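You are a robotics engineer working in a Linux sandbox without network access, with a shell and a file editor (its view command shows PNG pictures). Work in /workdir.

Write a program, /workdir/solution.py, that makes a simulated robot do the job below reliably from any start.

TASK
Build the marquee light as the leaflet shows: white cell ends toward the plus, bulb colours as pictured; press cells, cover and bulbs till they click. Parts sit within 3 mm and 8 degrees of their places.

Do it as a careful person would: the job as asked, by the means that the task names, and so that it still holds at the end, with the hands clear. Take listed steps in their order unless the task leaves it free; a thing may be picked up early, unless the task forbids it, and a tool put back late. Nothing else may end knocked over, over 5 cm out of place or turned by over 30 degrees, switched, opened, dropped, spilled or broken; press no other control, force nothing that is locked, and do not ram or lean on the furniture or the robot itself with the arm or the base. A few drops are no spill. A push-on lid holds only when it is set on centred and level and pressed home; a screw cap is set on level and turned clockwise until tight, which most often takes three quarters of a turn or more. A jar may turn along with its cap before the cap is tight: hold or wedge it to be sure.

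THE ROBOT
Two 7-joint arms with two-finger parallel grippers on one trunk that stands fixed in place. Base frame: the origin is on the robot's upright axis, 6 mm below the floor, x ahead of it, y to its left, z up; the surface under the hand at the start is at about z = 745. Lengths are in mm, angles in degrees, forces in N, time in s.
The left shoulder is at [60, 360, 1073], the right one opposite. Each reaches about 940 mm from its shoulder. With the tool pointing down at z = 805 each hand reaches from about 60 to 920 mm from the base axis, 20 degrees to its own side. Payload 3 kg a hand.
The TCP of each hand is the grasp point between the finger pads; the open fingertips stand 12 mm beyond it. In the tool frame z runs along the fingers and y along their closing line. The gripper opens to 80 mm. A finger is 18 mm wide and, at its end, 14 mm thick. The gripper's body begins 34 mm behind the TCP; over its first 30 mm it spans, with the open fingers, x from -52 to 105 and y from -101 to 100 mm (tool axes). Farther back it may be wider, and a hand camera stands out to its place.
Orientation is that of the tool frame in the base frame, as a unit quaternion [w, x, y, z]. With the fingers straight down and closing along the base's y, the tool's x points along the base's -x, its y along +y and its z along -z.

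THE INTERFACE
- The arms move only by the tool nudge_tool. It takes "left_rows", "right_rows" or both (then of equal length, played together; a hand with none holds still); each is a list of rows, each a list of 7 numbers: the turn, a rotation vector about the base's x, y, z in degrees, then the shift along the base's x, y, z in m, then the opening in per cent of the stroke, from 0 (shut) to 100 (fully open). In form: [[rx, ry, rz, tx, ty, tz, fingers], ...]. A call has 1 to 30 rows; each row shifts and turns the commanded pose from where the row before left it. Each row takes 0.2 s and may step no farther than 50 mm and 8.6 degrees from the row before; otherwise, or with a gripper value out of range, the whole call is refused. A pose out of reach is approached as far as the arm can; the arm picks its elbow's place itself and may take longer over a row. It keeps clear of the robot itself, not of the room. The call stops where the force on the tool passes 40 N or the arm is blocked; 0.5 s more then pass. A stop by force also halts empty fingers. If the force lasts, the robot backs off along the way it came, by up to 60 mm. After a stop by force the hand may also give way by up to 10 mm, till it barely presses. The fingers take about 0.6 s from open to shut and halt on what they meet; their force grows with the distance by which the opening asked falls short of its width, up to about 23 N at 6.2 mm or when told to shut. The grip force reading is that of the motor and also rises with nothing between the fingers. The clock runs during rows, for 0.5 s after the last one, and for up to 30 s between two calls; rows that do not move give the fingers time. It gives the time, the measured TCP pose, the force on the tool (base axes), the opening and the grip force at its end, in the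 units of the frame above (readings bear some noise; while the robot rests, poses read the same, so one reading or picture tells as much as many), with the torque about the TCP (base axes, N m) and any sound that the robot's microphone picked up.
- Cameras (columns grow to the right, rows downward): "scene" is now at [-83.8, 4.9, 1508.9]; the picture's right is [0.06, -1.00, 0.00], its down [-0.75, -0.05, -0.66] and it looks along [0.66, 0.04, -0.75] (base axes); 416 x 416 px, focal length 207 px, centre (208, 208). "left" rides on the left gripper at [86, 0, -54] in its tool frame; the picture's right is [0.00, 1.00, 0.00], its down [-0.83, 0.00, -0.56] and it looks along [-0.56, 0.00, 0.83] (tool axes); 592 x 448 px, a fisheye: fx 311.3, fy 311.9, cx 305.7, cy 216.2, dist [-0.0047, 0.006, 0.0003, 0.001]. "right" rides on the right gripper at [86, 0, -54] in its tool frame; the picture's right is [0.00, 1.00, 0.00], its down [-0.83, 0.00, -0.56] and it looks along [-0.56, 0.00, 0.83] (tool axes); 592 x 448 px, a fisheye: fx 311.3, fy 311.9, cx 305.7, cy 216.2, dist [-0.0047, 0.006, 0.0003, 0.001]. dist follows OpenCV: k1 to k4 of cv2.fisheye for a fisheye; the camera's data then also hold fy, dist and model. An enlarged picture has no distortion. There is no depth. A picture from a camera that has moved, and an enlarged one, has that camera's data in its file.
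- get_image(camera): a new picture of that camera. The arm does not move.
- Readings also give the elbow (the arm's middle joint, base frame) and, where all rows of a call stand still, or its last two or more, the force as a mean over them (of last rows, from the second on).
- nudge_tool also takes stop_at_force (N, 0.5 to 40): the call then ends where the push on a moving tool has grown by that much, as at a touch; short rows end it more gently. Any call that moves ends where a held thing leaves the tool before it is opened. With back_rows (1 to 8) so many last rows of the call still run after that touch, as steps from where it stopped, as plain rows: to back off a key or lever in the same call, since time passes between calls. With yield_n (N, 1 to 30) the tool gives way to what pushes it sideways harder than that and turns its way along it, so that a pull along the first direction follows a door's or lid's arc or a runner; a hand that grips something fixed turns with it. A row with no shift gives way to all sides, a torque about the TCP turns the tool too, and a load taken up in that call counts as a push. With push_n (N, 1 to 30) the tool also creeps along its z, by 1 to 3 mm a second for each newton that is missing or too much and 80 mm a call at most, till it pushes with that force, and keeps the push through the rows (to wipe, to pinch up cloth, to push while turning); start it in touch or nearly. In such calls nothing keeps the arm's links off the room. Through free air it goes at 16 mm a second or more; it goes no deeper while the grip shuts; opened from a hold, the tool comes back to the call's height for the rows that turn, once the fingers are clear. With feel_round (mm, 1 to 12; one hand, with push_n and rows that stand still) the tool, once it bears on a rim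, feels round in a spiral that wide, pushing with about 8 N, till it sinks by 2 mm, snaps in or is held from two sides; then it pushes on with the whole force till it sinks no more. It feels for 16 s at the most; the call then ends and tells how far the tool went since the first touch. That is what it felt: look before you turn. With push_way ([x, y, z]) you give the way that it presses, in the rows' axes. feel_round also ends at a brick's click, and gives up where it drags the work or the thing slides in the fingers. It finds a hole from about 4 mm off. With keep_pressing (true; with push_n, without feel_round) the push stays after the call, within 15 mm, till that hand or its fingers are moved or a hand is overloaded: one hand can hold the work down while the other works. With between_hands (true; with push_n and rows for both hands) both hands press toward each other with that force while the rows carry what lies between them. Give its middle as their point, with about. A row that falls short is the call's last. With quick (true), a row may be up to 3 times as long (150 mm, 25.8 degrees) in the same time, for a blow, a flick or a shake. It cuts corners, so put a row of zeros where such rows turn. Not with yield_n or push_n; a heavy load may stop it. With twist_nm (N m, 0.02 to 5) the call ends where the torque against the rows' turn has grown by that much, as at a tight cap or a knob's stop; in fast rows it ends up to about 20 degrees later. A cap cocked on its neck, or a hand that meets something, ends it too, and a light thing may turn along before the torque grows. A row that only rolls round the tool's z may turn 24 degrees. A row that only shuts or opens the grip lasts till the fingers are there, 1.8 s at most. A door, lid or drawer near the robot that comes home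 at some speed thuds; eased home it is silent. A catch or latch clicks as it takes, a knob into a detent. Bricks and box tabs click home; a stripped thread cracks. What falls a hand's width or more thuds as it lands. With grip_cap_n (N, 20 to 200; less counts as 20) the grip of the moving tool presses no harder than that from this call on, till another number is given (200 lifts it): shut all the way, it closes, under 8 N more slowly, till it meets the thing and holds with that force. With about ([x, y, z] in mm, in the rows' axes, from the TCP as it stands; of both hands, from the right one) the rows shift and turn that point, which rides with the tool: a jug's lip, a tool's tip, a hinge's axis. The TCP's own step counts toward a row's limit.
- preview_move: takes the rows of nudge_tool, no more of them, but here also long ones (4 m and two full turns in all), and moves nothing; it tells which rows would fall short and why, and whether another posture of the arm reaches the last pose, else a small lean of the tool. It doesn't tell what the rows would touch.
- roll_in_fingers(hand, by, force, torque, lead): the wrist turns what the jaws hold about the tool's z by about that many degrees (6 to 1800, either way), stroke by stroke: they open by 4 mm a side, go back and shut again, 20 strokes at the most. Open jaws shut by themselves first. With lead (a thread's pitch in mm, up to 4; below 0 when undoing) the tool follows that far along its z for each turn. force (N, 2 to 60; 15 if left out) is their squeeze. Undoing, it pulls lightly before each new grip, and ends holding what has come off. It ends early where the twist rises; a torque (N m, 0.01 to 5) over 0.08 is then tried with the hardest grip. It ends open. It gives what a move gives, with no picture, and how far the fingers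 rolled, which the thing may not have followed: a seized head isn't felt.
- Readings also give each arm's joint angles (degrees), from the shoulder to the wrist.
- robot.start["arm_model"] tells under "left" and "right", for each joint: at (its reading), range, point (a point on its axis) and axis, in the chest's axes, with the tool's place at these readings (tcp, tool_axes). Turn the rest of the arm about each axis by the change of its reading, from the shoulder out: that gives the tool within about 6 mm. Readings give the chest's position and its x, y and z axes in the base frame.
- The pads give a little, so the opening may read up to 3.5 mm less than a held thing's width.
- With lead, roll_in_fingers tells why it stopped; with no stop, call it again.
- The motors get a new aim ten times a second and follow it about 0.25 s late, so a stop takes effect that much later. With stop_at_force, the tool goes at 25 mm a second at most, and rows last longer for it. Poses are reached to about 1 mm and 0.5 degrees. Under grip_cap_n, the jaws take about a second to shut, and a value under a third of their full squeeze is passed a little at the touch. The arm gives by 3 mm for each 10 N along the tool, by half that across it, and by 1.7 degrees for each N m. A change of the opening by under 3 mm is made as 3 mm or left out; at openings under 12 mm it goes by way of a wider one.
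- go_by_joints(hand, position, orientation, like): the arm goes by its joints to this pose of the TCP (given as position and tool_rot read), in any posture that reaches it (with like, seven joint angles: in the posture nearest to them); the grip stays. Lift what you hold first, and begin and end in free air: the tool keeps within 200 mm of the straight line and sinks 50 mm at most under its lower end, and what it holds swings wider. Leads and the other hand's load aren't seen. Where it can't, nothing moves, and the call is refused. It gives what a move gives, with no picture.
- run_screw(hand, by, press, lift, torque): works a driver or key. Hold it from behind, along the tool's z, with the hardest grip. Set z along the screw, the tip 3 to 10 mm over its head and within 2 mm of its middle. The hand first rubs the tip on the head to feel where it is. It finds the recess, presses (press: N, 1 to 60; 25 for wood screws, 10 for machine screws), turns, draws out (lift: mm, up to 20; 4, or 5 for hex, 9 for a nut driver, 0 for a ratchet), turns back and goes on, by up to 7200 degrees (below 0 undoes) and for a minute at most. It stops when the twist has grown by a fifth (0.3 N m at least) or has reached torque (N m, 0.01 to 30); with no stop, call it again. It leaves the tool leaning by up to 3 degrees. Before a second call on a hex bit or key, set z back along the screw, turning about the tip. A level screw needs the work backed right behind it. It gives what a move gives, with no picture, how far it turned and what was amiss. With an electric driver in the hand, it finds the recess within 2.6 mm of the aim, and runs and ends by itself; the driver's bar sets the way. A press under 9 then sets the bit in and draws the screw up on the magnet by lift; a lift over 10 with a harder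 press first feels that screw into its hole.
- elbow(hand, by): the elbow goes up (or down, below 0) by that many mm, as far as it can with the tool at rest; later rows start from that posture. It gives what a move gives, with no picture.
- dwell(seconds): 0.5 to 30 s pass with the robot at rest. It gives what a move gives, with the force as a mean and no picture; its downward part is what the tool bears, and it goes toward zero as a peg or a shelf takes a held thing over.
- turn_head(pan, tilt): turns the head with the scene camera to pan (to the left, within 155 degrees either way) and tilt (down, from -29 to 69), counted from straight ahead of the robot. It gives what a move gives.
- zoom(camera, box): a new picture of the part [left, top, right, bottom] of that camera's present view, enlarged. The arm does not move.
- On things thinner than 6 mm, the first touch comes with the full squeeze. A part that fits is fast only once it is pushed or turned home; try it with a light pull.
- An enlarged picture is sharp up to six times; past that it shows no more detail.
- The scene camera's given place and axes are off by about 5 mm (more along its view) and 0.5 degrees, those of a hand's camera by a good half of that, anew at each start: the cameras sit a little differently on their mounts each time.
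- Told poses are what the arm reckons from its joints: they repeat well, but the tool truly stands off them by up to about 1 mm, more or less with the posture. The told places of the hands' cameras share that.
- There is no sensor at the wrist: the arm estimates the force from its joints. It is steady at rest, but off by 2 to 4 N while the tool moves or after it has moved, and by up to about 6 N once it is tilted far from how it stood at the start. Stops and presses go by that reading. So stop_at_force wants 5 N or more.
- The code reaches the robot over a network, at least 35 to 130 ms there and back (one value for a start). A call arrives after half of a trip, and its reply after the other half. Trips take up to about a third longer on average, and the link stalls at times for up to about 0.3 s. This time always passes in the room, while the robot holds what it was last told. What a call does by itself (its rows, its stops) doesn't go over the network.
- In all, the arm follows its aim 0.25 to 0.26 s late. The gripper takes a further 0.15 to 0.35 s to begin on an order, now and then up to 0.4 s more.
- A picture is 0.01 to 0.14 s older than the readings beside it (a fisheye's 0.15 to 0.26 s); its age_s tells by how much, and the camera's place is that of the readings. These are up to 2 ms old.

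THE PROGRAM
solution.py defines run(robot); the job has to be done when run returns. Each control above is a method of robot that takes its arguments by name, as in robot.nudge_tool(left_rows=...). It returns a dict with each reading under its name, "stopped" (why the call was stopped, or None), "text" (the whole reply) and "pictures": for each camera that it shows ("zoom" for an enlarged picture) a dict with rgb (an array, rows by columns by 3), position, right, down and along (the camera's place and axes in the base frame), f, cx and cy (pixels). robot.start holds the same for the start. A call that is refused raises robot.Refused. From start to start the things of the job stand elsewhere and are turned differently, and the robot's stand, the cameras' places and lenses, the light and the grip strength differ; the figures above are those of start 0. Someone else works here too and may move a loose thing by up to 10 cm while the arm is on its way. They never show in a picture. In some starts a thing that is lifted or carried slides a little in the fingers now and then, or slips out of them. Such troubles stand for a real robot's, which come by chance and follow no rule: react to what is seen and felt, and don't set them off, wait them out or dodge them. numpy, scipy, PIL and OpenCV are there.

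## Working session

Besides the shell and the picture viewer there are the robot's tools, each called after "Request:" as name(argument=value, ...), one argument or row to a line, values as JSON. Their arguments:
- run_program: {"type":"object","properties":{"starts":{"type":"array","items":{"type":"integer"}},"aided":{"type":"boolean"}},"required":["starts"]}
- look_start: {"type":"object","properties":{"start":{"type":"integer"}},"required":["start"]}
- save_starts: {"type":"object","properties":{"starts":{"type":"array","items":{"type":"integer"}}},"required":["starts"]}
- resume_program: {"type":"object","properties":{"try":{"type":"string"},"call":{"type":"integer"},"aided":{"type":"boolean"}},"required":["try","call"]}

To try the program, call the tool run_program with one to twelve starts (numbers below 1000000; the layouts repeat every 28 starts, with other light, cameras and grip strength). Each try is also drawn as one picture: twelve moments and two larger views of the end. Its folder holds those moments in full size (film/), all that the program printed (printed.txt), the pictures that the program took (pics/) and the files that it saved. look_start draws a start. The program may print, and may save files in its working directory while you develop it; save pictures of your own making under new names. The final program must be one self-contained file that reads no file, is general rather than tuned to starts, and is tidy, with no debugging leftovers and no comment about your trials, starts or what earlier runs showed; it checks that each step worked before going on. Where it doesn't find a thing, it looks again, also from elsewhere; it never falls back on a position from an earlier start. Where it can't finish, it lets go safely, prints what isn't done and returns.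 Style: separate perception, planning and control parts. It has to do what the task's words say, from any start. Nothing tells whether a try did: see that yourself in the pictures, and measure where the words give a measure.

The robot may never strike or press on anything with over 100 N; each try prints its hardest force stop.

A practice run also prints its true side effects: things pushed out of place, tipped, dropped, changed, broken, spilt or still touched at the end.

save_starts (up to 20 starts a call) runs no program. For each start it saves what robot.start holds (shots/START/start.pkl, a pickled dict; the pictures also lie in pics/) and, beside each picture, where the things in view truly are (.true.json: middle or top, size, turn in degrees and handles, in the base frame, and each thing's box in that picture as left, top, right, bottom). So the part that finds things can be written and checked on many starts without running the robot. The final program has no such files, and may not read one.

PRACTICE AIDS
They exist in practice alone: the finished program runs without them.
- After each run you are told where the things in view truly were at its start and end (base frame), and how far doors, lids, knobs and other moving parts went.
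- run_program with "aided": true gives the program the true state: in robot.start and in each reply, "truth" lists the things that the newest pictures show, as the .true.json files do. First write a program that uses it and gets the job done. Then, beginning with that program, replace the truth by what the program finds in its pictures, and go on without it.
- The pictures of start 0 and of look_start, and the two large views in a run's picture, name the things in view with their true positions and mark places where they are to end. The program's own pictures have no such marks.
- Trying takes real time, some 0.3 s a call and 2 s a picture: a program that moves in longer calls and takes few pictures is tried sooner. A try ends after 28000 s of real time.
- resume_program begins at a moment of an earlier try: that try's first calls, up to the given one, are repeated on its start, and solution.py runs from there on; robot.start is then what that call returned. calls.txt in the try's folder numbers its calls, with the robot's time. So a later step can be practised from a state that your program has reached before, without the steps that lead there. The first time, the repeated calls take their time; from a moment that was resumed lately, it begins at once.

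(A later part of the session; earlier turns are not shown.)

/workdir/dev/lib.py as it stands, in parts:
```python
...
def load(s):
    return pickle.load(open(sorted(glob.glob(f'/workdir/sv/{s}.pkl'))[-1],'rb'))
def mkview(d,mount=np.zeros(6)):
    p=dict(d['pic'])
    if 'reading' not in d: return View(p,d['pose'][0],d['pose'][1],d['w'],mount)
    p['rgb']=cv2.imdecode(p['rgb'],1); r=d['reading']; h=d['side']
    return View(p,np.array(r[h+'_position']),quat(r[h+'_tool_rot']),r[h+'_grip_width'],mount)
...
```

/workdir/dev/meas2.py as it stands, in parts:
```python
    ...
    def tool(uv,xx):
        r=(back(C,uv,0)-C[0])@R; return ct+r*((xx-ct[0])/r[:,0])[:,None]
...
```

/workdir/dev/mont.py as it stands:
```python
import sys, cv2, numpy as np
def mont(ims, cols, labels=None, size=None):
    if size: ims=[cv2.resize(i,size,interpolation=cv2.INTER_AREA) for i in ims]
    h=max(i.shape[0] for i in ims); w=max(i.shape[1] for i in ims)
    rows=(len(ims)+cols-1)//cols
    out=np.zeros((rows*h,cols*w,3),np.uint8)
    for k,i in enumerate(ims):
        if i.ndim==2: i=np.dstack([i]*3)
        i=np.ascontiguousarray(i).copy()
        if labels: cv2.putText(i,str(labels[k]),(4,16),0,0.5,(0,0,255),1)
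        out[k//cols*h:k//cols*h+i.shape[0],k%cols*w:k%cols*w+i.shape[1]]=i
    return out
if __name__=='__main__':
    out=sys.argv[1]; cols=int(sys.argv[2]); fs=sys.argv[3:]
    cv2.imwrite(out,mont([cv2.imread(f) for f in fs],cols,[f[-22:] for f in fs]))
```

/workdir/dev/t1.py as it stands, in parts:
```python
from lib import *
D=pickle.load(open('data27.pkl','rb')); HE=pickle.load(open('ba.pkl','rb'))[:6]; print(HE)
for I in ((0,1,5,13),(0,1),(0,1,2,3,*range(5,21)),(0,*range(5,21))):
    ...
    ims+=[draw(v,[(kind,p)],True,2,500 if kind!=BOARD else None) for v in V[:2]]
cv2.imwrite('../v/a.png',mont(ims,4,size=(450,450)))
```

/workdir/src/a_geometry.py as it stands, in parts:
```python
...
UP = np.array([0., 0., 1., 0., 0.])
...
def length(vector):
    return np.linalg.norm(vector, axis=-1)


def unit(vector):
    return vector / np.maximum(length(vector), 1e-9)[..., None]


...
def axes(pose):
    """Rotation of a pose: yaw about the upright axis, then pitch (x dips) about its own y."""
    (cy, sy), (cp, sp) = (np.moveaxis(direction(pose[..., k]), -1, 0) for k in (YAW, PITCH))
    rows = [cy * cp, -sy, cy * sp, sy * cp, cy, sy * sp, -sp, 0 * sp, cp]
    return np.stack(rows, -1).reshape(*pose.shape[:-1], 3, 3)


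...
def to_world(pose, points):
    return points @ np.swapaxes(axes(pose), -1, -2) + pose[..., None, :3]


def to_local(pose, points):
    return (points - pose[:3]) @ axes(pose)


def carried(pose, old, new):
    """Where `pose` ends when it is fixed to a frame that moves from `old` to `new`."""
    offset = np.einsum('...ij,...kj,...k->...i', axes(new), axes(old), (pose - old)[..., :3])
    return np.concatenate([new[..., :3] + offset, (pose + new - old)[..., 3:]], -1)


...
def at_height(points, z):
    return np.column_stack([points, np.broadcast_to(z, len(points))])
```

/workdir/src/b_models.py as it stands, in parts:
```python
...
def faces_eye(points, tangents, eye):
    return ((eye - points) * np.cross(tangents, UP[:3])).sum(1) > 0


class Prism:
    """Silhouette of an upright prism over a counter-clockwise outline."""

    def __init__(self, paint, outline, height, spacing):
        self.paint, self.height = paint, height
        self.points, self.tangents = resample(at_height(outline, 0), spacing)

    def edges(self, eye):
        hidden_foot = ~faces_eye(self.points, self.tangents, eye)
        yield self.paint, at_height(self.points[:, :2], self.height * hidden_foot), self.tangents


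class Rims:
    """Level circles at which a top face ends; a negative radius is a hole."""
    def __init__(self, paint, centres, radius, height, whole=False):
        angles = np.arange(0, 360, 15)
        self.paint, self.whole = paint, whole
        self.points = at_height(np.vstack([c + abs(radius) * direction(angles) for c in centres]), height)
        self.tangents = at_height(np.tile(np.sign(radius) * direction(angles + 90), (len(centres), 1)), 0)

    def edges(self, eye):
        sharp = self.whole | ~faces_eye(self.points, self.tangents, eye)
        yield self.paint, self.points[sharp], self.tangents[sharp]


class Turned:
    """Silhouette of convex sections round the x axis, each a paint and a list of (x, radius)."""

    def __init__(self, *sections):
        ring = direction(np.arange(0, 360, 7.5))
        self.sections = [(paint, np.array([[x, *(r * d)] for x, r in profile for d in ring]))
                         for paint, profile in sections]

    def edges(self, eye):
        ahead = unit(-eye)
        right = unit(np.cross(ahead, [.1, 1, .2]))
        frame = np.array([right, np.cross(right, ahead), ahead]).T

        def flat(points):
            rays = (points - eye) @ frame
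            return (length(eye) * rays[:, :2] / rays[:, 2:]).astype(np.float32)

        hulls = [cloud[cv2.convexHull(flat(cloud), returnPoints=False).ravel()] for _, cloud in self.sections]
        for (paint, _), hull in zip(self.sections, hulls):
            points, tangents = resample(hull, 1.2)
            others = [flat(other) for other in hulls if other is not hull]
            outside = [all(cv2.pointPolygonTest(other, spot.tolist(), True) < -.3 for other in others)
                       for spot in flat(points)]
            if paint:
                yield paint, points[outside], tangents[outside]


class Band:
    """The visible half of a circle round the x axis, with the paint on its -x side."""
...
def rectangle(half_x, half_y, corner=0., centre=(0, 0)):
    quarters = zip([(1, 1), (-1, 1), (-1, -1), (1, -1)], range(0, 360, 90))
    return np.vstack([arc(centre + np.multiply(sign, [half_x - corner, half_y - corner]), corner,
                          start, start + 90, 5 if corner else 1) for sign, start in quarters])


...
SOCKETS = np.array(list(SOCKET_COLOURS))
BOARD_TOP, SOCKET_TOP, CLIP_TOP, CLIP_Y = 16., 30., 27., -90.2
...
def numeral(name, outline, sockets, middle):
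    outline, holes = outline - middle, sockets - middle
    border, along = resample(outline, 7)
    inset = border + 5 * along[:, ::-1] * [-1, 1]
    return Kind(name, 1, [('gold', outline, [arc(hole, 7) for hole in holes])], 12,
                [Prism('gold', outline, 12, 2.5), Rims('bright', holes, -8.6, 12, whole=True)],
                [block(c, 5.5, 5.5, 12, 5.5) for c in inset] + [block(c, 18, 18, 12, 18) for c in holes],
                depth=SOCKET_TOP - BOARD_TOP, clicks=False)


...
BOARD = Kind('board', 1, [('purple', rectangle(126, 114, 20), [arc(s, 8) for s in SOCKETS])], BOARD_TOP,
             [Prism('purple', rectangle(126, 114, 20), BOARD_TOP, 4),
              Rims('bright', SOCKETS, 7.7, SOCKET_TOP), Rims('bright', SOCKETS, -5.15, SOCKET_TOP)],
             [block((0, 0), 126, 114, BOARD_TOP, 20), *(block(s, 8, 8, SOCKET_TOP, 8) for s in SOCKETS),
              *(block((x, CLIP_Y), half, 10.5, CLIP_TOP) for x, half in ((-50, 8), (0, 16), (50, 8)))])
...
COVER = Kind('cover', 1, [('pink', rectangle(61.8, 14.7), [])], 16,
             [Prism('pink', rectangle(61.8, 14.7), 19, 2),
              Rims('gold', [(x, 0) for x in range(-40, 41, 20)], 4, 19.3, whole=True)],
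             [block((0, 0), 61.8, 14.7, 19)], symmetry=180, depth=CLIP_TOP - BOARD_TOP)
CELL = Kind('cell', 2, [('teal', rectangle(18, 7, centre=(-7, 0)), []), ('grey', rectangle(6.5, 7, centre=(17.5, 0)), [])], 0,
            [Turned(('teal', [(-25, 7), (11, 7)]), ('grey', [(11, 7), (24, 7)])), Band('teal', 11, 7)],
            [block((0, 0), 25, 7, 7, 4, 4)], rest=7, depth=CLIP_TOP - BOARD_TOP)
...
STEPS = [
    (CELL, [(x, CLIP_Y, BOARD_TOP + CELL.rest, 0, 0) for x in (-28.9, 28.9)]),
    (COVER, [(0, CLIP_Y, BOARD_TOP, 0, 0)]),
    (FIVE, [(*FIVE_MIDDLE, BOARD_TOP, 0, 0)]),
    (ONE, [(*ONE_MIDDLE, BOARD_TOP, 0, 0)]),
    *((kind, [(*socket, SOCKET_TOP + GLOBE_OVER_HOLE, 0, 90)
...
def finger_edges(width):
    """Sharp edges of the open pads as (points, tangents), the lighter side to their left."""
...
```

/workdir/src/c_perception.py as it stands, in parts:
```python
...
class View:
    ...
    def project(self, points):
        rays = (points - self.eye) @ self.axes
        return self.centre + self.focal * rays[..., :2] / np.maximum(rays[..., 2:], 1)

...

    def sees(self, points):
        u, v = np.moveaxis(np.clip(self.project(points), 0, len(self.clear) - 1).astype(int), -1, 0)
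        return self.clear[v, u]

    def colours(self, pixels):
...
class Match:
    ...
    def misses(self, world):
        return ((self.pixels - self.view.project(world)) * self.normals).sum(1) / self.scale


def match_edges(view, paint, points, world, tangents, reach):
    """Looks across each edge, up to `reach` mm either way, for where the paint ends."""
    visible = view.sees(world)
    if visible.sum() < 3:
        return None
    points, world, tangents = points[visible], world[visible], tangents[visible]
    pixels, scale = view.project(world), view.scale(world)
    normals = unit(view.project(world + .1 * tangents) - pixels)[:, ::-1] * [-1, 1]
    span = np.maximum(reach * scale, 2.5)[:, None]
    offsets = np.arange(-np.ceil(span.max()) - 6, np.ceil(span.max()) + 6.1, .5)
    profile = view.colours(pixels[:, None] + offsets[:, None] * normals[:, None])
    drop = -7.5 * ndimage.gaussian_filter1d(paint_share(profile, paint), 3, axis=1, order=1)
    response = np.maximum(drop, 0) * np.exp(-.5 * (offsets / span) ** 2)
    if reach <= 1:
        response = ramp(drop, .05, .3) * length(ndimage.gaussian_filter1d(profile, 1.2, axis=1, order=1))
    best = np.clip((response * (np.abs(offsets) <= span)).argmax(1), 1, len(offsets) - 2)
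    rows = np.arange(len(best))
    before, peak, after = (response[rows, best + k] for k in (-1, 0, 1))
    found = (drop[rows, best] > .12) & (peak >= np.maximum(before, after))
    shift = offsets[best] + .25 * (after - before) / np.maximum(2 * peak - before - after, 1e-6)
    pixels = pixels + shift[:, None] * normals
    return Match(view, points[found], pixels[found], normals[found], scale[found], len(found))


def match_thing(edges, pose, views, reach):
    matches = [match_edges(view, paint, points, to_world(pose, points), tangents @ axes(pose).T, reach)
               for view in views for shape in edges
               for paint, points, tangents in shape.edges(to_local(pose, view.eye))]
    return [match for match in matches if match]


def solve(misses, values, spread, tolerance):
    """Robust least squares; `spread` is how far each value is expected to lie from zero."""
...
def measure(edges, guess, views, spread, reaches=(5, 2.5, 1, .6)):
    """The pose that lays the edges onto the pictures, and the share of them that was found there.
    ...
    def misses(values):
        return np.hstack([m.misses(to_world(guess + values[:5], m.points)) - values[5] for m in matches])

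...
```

View /workdir/v/a.png

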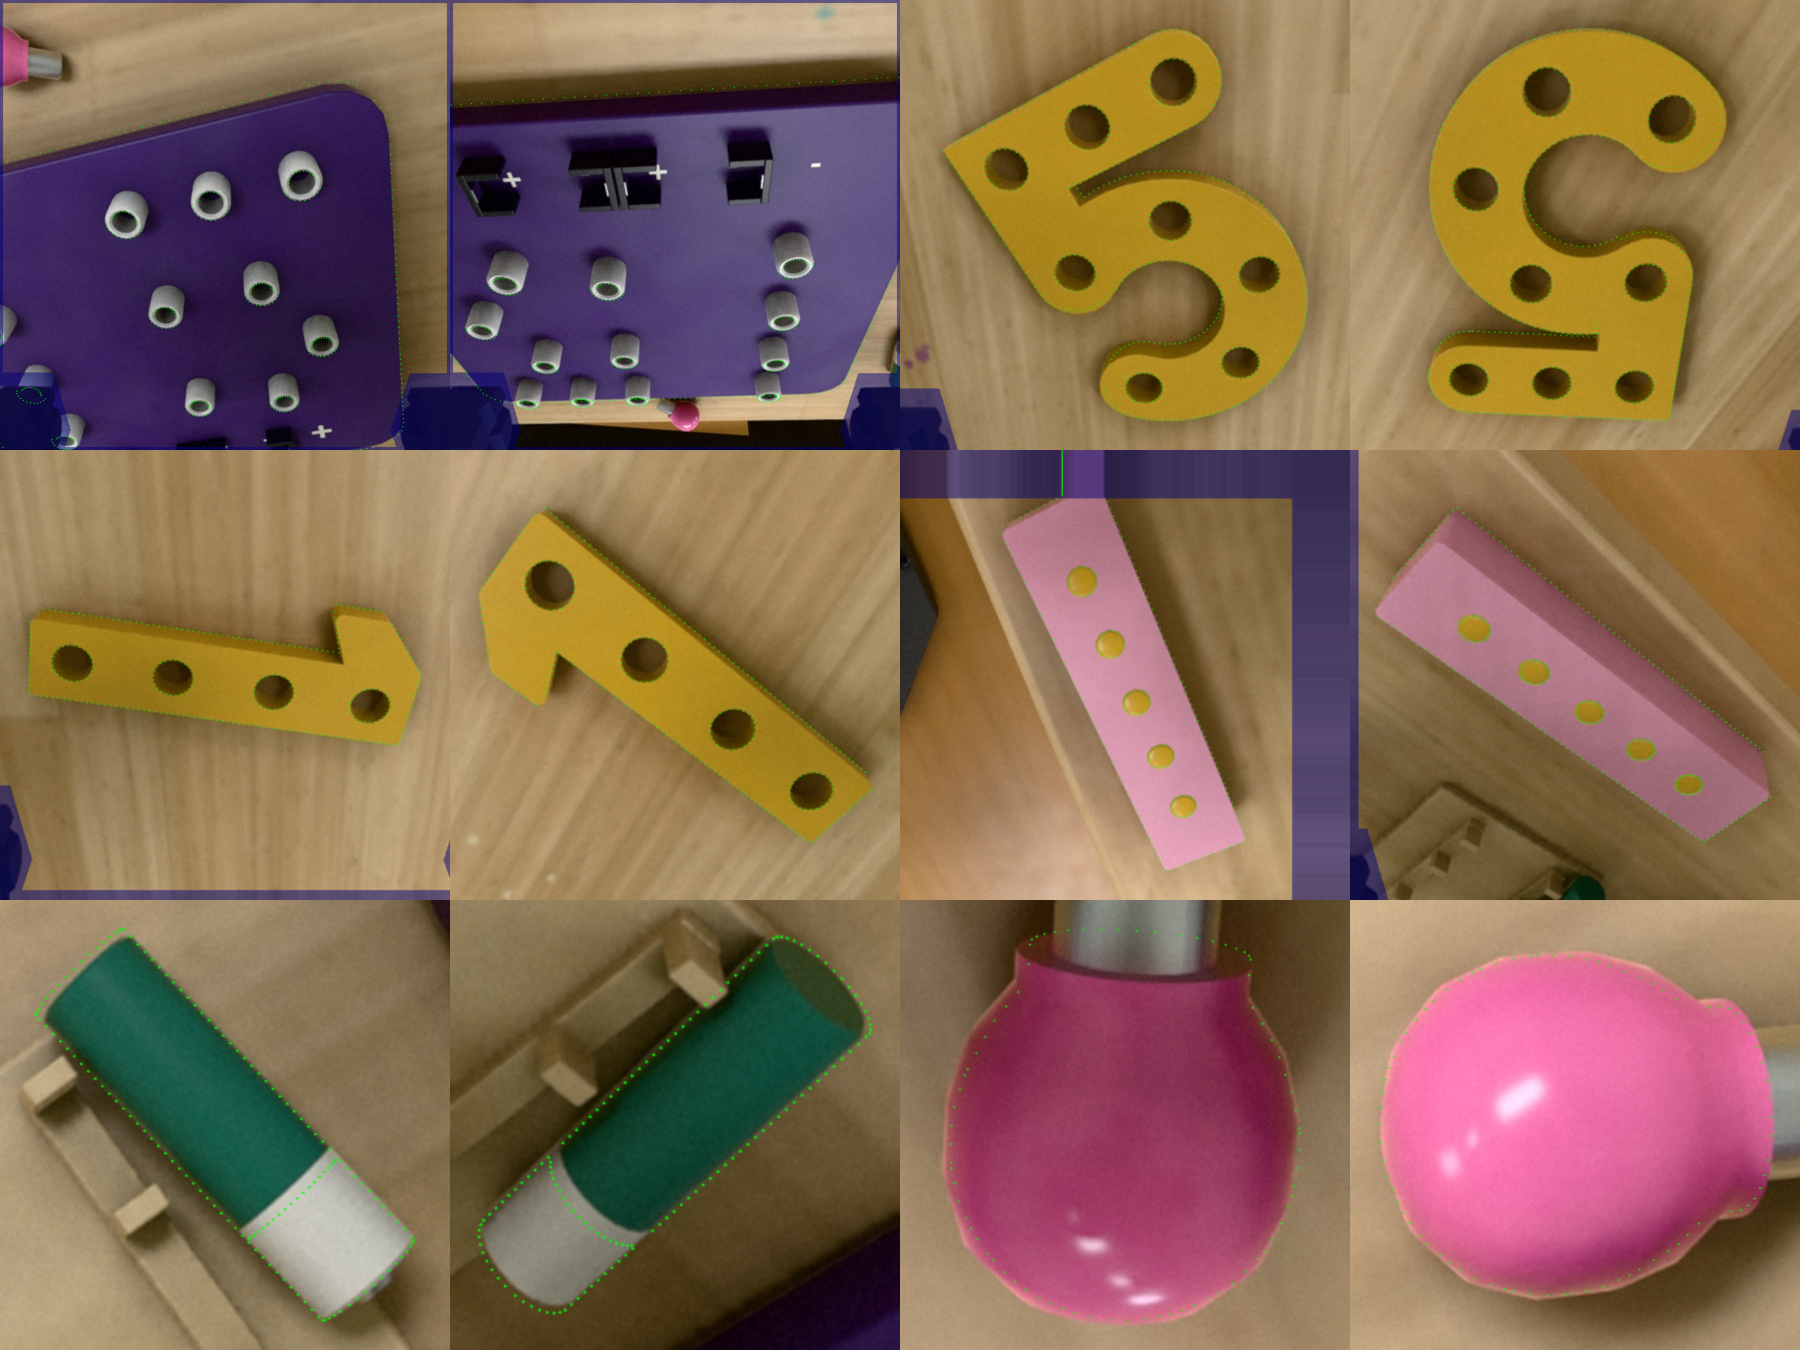

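```bash
cd /workdir/dev && cat > t2.py <<'E'
from lib import *
D=pickle.load(open('data27.pkl','rb')); HE=np.array([0.0,-1.88,-3.98,.06,.26,-.13]); Z=749.9
def groups(kind,pose,V,zfree=False):
    pose=np.array(pose,float); G=[]
    for v in V:
        for i,s in enumerate(kind.edges):
            for paint,P,T in s.edges(to_local(pose,v.eye)):
                for z in np.unique(P[:,2]):
                    k=P[:,2]==z; N=np.cross(T[k],[0,0,1]); m=match_edges(v,paint,np.c_[P[k],N],to_world(pose,P[k]),T[k]@axes(pose).T,1 if z>0 or kind!=BOARD else 2)
                    if m: G.append(((i,z),m))
    keys=sorted({g for g,_ in G})
    def mis(x):
        p=pose+[x[0],x[1],0,x[2],0]
        return np.hstack([m.misses(to_world(p,m.points[:,:3]+m.points[:,3:]*x[3+2*keys.index(g)]+[0,0,x[4+2*keys.index(g)]])) for g,m in G])
    x=np.zeros(3+2*len(keys))
    for t in (.6,.3,.15): x=solve(mis,x,np.full(len(x),3.),t)
    print(kind.name,pose[[0,1,3]]+x[:3],{(k[0],float(k[1])):x[3+2*i:5+2*i].round(2).tolist() for i,k in enumerate(keys)},np.median(abs(mis(x))).round(2))
    if kind in(BOARD,FIVE,ONE):
        r=mis(x); A=np.vstack([m.points for g,m in G]); H=SOCKETS if kind==BOARD else SOCKETS[4:]-FIVE_MIDDLE if kind==FIVE else SOCKETS[:4]-ONE_MIDDLE
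        print('  ',*[np.linalg.lstsq(A[k,3:5],r[k],rcond=None)[0] for h in H for k in [(length(A[:,:2]-h)<9)&(abs(r)<.6)]])
mv=lambda I:[mkview(D[i],HE) for i in I]
groups(BOARD,[551.7,334.1,Z,103.92,0],mv([0,*range(5,21)]))
groups(FIVE,[616.52,683.47,Z,-142.06,0],mv((28,29))); groups(ONE,[443.43,803.33,Z,91.49,0],mv((30,31,32))); groups(COVER,[441.13,70.7,Z,106.8,0],mv((36,37,38)))
for kind,pose,I in ((CELL,[509.81,156.23,761.3,24.3,0],(33,34,35)),(BULBS[0],[404.16,281.93,761,76.5,16],(42,43,44))):
    pose=np.array(pose); M=match_thing(kind.edges,pose,mv(I),1)
    for m in M if kind==CELL else []:
        r=m.misses(to_world(pose,m.points)); x=m.points[:,0]
        print('cell',[(lo,np.median(r[k]).round(2).item()) for lo,hi in((-25.1,-24.9),(-24,10),(10.9,11.1),(12,23),(23.9,24.1)) for k in [(x>lo)&(x<hi)&((hi-lo>1)|(abs(m.points[:,1])<4))] if k.sum()>2])
r=np.hstack([m.misses(to_world(pose,m.points)) for m in M]); x=np.hstack([m.points[:,0] for m in M])
print([(lo,np.mean(r[k]).round(2).item()) for lo in range(-12,14,2) for k in [(x>=lo)&(x<lo+2)] if k.sum()])
ims=[]
for v in mv((1,3))+[mkview(d) for s in (30,32) for d in load(s)['data'] if d['tag']=='fingers'][:6:2]:
    im=cv2.resize(np.uint8(255*(v.rgb[...,::-1]/255)**.6),None,fx=4,fy=4,interpolation=cv2.INTER_CUBIC); uv=(v.project(finger_edges(v.width)[0]@v.tool.T+v.tcp)+.5)*4-.5
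    for u in uv: cv2.circle(im,tuple(np.int32(u*16).tolist()),20,(0,255,0),-1,cv2.LINE_AA,4)
    ims.append(cv2.getRectSubPix(im,(480,560),tuple((uv[30:].mean(0)+[70,70]).tolist())))
cv2.imwrite('../v/a.png',mont(ims[:4],4))
E
python3 t2.py
```

```text
board [551.76 334.1  103.93] {(0, 0.0): [-0.11, 3.54], (0, 16.0): [-0.18, -0.86], (1, 30.0): [0.22, -1.11], (2, 30.0): [0.08, -0.87]} 0.13
   [-0.08  0.08] [-0.11  0.04] [-0.08 -0.01] [-0.09 -0.02] [-0.04  0.08] [0.02 0.06] [0.05 0.09] [-0.01 -0.01] [0.01 0.06] [ 0.09 -0.02] [ 0.06 -0.04] [-0.   -0.08]
numeral five [ 616.52  683.5  -142.04] {(0, 0.0): [0.23, 0.79], (0, 12.0): [0.12, -0.64], (1, 12.0): [-0.04, -0.41]} 0.08
   [0.01 0.11] [0.05 0.09] [0.15 0.08] [-0.02  0.03] [0.06 0.06] [0.1  0.03] [ 0.03 -0.01] [-0.02 -0.05]
numeral one [443.37 803.4   91.49] {(0, 0.0): [0.07, -0.18], (0, 12.0): [0.15, -0.6], (1, 12.0): [0.03, -0.18]} 0.08
   [-0.06  0.1 ] [-0.05  0.04] [-0.04 -0.03] [-0.04 -0.08]
cover [441.04  70.72 106.8 ] {(0, 0.0): [-0.2, -0.19], (0, 19.0): [-0.07, -0.27], (1, 19.3): [0.18, -0.59]} 0.08
cell [(-25.1, -0.7), (-24, -0.09)]
cell [(12, 0.1), (23.9, 0.23)]
cell []
cell [(-25.1, -0.49), (-24, -0.25)]
cell [(12, 0.14), (23.9, -0.5)]
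cell []
cell [(-25.1, -0.6), (-24, -0.15)]
cell [(12, 0.05), (23.9, -0.4)]
cell []
[(-12, 0.12), (-10, 0.43), (-8, 0.53), (-6, 0.52), (-4, 0.3), (-2, 0.22), (0, 0.15), (2, 0.46), (4, 0.59), (6, 0.66), (8, 0.63), (10, 0.49), (12, 0.16)]
```

View /workdir/v/a.png

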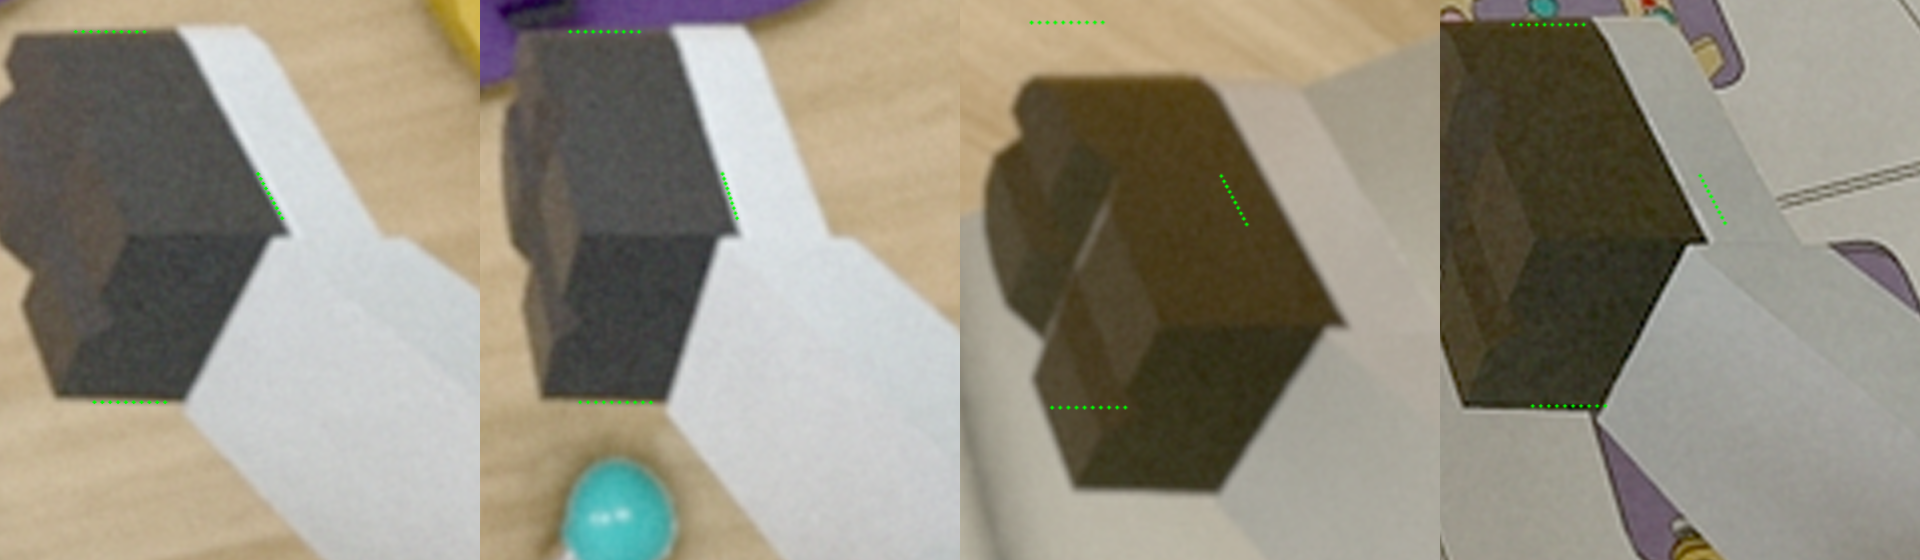

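```bash
cd /workdir/dev && python3 - <<'E'
import re
f='../src/b_models.py'; s=open(f).read()
s=s.replace("""    def __init__(self, paint, outline, height, spacing):
        self.paint, self.height = paint, height
""","""    def __init__(self, paint, outline, foot, top, spacing):
        self.paint, self.foot, self.top = paint, foot, top
""").replace("""        hidden_foot = ~faces_eye(self.points, self.tangents, eye)
        yield self.paint, at_height(self.points[:, :2], self.height * hidden_foot), self.tangents""","""        heights = np.where(faces_eye(self.points, self.tangents, eye), self.foot, self.top)
        yield self.paint, at_height(self.points[:, :2], heights), self.tangents""")
s=s.replace("Prism('gold', outline, 12, 2.5)","Prism('gold', outline, .5, 12, 2.5)").replace("BOARD_TOP, 4),","4, BOARD_TOP - .4, 4),").replace("rectangle(61.8, 14.7), 19, 2)","rectangle(61.7, 14.6), .3, 19.2, 2)").replace("4, 19.3, whole","4.2, 19.3, whole")
s=s.replace("Rims('bright', SOCKETS, 7.7, SOCKET_TOP), Rims('bright', SOCKETS, -5.15, SOCKET_TOP)","Rims('bright', SOCKETS, 7.9, SOCKET_TOP - .6), Rims('bright', SOCKETS, -5.1, SOCKET_TOP - .4)")
s=s.replace("[(-25, 7), (11, 7)]), ('grey', [(11, 7), (24, 7)])), Band('teal', 11, 7)","[(-25, 7), (9.3, 7)]), ('grey', [(9.3, 7), (23, 7)])), Band('teal', 9.3, 7)")
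s=s.replace("rectangle(18, 7, centre=(-7, 0))","rectangle(17, 7, centre=(-8, 0))").replace("centre=(17.5, 0)","centre=(16.5, 0)")
open(f,'w').write(s)
E
cat > t3.py <<'E'
from lib import *
from scipy.optimize import least_squares
D=pickle.load(open('data27.pkl','rb')); HE=np.array([0.0,-1.88,-3.98,.06,.26,-.13]); Z=749.45
C=pickle.load(open('data27c.pkl','rb')); E=pickle.load(open('data27d.pkl','rb'))
mv=lambda I,D=D:[mkview(D[i],HE) for i in I]
# fingers: offsets of line ends
L=[((8.7,2,9.37),(8.7,7,9.37),(0,0,1)),((-8.7,2,-5.7),(-8.7,7,-5.7),(-1,0,0)),((8.7,9.4,-4),(8.7,9.4,7),(0,1,0)),((7,8.3,-5.7),(-7,8.3,-5.7),(0,1,0))]
for a,b,n in L:
    out=[]
    for v in mv((1,2,3,4)):
        for sd in (-1,1):
            P=np.linspace(a,b,12)+[0,v.width/2,0]; P[:,1]*=sd; N=np.array(n)*[1,sd,1]; W=P@v.tool.T+v.tcp; T=np.tile(unit(W[1]-W[0]),(12,1))
            T*=-np.sign(np.cross(T[0],v.eye-W[0])@(v.tool@N)); m=match_edges(v,'bright',W,W,T,1)
            r=m.misses(m.points); r/=(r-m.misses(m.points+v.tool@N)); out.append(np.polyval(np.polyfit(np.linspace(0,1,len(r)),r,1),[0,1]))
    print(a,b,np.mean(out,0),np.mean(out,1))
def fit(make,x,sets,sig):
    x=np.r_[x,np.hstack([p for p,_,_ in sets])]; x0=x.copy(); n=len(sig); S=np.r_[sig,np.hstack([s for _,_,s in sets])]
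    for reach in (2,1,.6):
        obs=[(k,v,i,j,m) for k,(_,V,_) in enumerate(sets) for v in V for pose in [x[n+5*k:n+5*k+5]] for i,s in enumerate(make(x[:n])) for j,(paint,P,T) in enumerate(s.edges(to_local(pose,v.eye))) for m in [match_edges(v,paint,P,to_world(pose,P),T@axes(pose).T,reach)] if m and len(m.points)]
        def res(x):
            sh=make(x[:n]); r=[]
            for k,v,i,j,m in obs:
                pose=x[n+5*k:n+5*k+5]; cloud=sh[i].sections[j][1] if hasattr(sh[i],'sections') else None
                if cloud is None: P=m.points.copy(); P[:,0]=sh[i].points[0,0]; r.append(m.misses(to_world(pose,P)))
                else: r.append(((m.pixels*m.normals).sum(1)-(v.project(to_world(pose,cloud))@m.normals.T).max(0))/m.scale)
            return np.r_[np.hstack(r)/.15,(x-x0)/S]
        x=least_squares(res,x,loss='soft_l1',max_nfev=15).x
    print(x[:n],x[n:].reshape(-1,5),np.median(abs(res(x)))*.15); return x
X=[-10.8,-9.5,-7.5,-4,0,3,6,10]
mb=lambda q:[Turned(('pink',[(q[8],0),*zip(X,q[:8])]),('pink',[(9,q[9]),(q[10],q[9])]),(None,[(12,4.5),(24,4.5)]))]
x=fit(mb,[3,6.5,8.7,10.6,11.1,11,10,7.3,-11.1,6.9,12.5],[(np.array([404.16,281.93,Z+11,76.5,16]),mv((42,43,44))+mv((0,1),C),[1,1,.3,5,1])],[1]*8+[.1,1,1])
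mc=lambda q:[Turned(('teal',[(-25,q[0]),(q[1],q[0])]),('grey',[(q[1],q[3]),(q[2],q[3])])),Band('teal',q[1],7)]
y=fit(mc,[7,9.3,23,7],[(np.array([510.5,156.5,761,24.3,0]),mv((33,34,35)),[2,2,2,5,3]),(np.array([604.2,-76,Z+7,83,0]),mv((0,),E),[2,2,.2,5,.1])],[1]*4)
V=mv((3,4),E); b,s=measure(BOARD.edges,np.array([551.76,334.1,Z,103.93,0]),mv((7,8,9,10),E),(3,3,1,2,.01)); print('board',b,s)
for v in V:
    p,s=measure(mc(y[:4]),carried(np.array(STEPS[0][1][1],float),np.zeros(5),b),[v],(3,3,.1,3,.1)); print('seated cell',to_local(b,p[:3]),s)
p,s=measure(mc(y[:4]),p,V,(3,3,3,3,3)); print('seated cell',to_local(b,p[:3]),p[3:],s)
for I in ((8,),(9,),(10,)):
    p,s=measure(COVER.edges,carried(np.array(STEPS[1][1][0],float),np.zeros(5),b)+8*UP,mv(I,E),(3,3,5,3,5),(8,5,2.5,1,.6)); print('cover',to_local(b,p[:3]),p[3:]-b[3:],s)
E
python3 t3.py
```

```text
Traceback (most recent call last):
  File "/workdir/dev/t3.py", line 14, in <module>
    r=m.misses(m.points); r/=(r-m.misses(m.points+v.tool@N)); out.append(np.polyval(np.polyfit(np.linspace(0,1,len(r)),r,1),[0,1]))
      ^^^^^^^^
AttributeError: 'NoneType' object has no attribute 'misses'
```

```bash
cd /workdir/dev && python3 - <<'E'
f='../src/c_perception.py'; s=open(f).read()
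s=s.replace("def match_edges(view, paint, points, world, tangents, reach):","def match_edges(view, paint, points, world, tangents, reach, on_hand=False):")
s=s.replace("    visible = view.sees(world)\n","    visible = view.frames(world) if on_hand else view.sees(world)\n")
s=s.replace("""    def sees(self, points):
        u, v = np.moveaxis(np.clip(self.project(points), 0, len(self.clear) - 1).astype(int), -1, 0)
        return self.clear[v, u]
""","""    def frames(self, points):
        return np.abs(self.project(points) - len(self.rgb) / 2).max(-1) < len(self.rgb) / 2 - 5

    def sees(self, points):
        u, v = np.moveaxis(np.clip(self.project(points), 0, len(self.rgb) - 1).astype(int), -1, 0)
        return self.clear[v, u]
""")
open(f,'w').write(s)
E
sed -i "s/'bright',W,W,T,1)/'bright',W,W,T,1,True)/" t3.py; python3 t3.py
```

```text
Traceback (most recent call last):
  File "/workdir/dev/t3.py", line 14, in <module>
    r=m.misses(m.points); r/=(r-m.misses(m.points+v.tool@N)); out.append(np.polyval(np.polyfit(np.linspace(0,1,len(r)),r,1),[0,1]))
                                                                                    ~~~~~~~~~~^^^^^^^^^^^^^^^^^^^^^^^^^^^^^
TypeError: expected non-empty vector for x
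```

```bash
cd /workdir/dev && sed -i "s/^            r=m.misses(m.points); r/            if len(m.points)<12: continue\n            r=m.misses(m.points); r/" t3.py; python3 t3.py
```

```text
(8.7, 2, 9.37) (8.7, 7, 9.37) [-0.26  0.03] [-0.09  0.09 -0.05 -0.41]
(-8.7, 2, -5.7) (-8.7, 7, -5.7) [-0.19  0.07] [-0.15  0.05 -0.11 -0.02 -0.11 -0.   -0.07]
(8.7, 9.4, -4) (8.7, 9.4, 7) [0.16 0.16] [ 0.51 -0.    0.44 -0.07  0.37 -0.12  0.3  -0.18]
(7, 8.3, -5.7) (-7, 8.3, -5.7) [0.07 0.03] [ 0.46  0.    0.32 -0.1   0.18 -0.21  0.06 -0.31]
[  2.76   6.69   9.    10.78  11.05  10.92  10.05   7.66 -11.1    7.25  12.2 ] [[404.19 282.16 761.13  77.09  15.35]] 0.14516161080257656
[ 6.68  8.7  23.03  7.05] [[510.3  156.57 761.48  24.82   0.49]
 [604.22 -75.43 756.5   82.68   0.15]] 0.1304887365103571
board [551.33 334.86 749.87 103.97   0.  ] 0.6155115511551155
seated cell [ 28.74 -90.74  23.  ] 0.4782608695652174
seated cell [ 29.97 -90.18  23.  ] 0.5895522388059702
seated cell [ 31.36 -90.06  24.83] [104.39  -2.37] 0.6432432432432432
cover [ -0.1  -91.55  22.39] [-0.04 -5.73] 0.8193832599118943
cover [  0.65 -89.98  15.66] [0.47 0.04] 0.9157509157509157
cover [  0.63 -90.24  16.65] [0.47 0.04] 0.9853479853479854
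```

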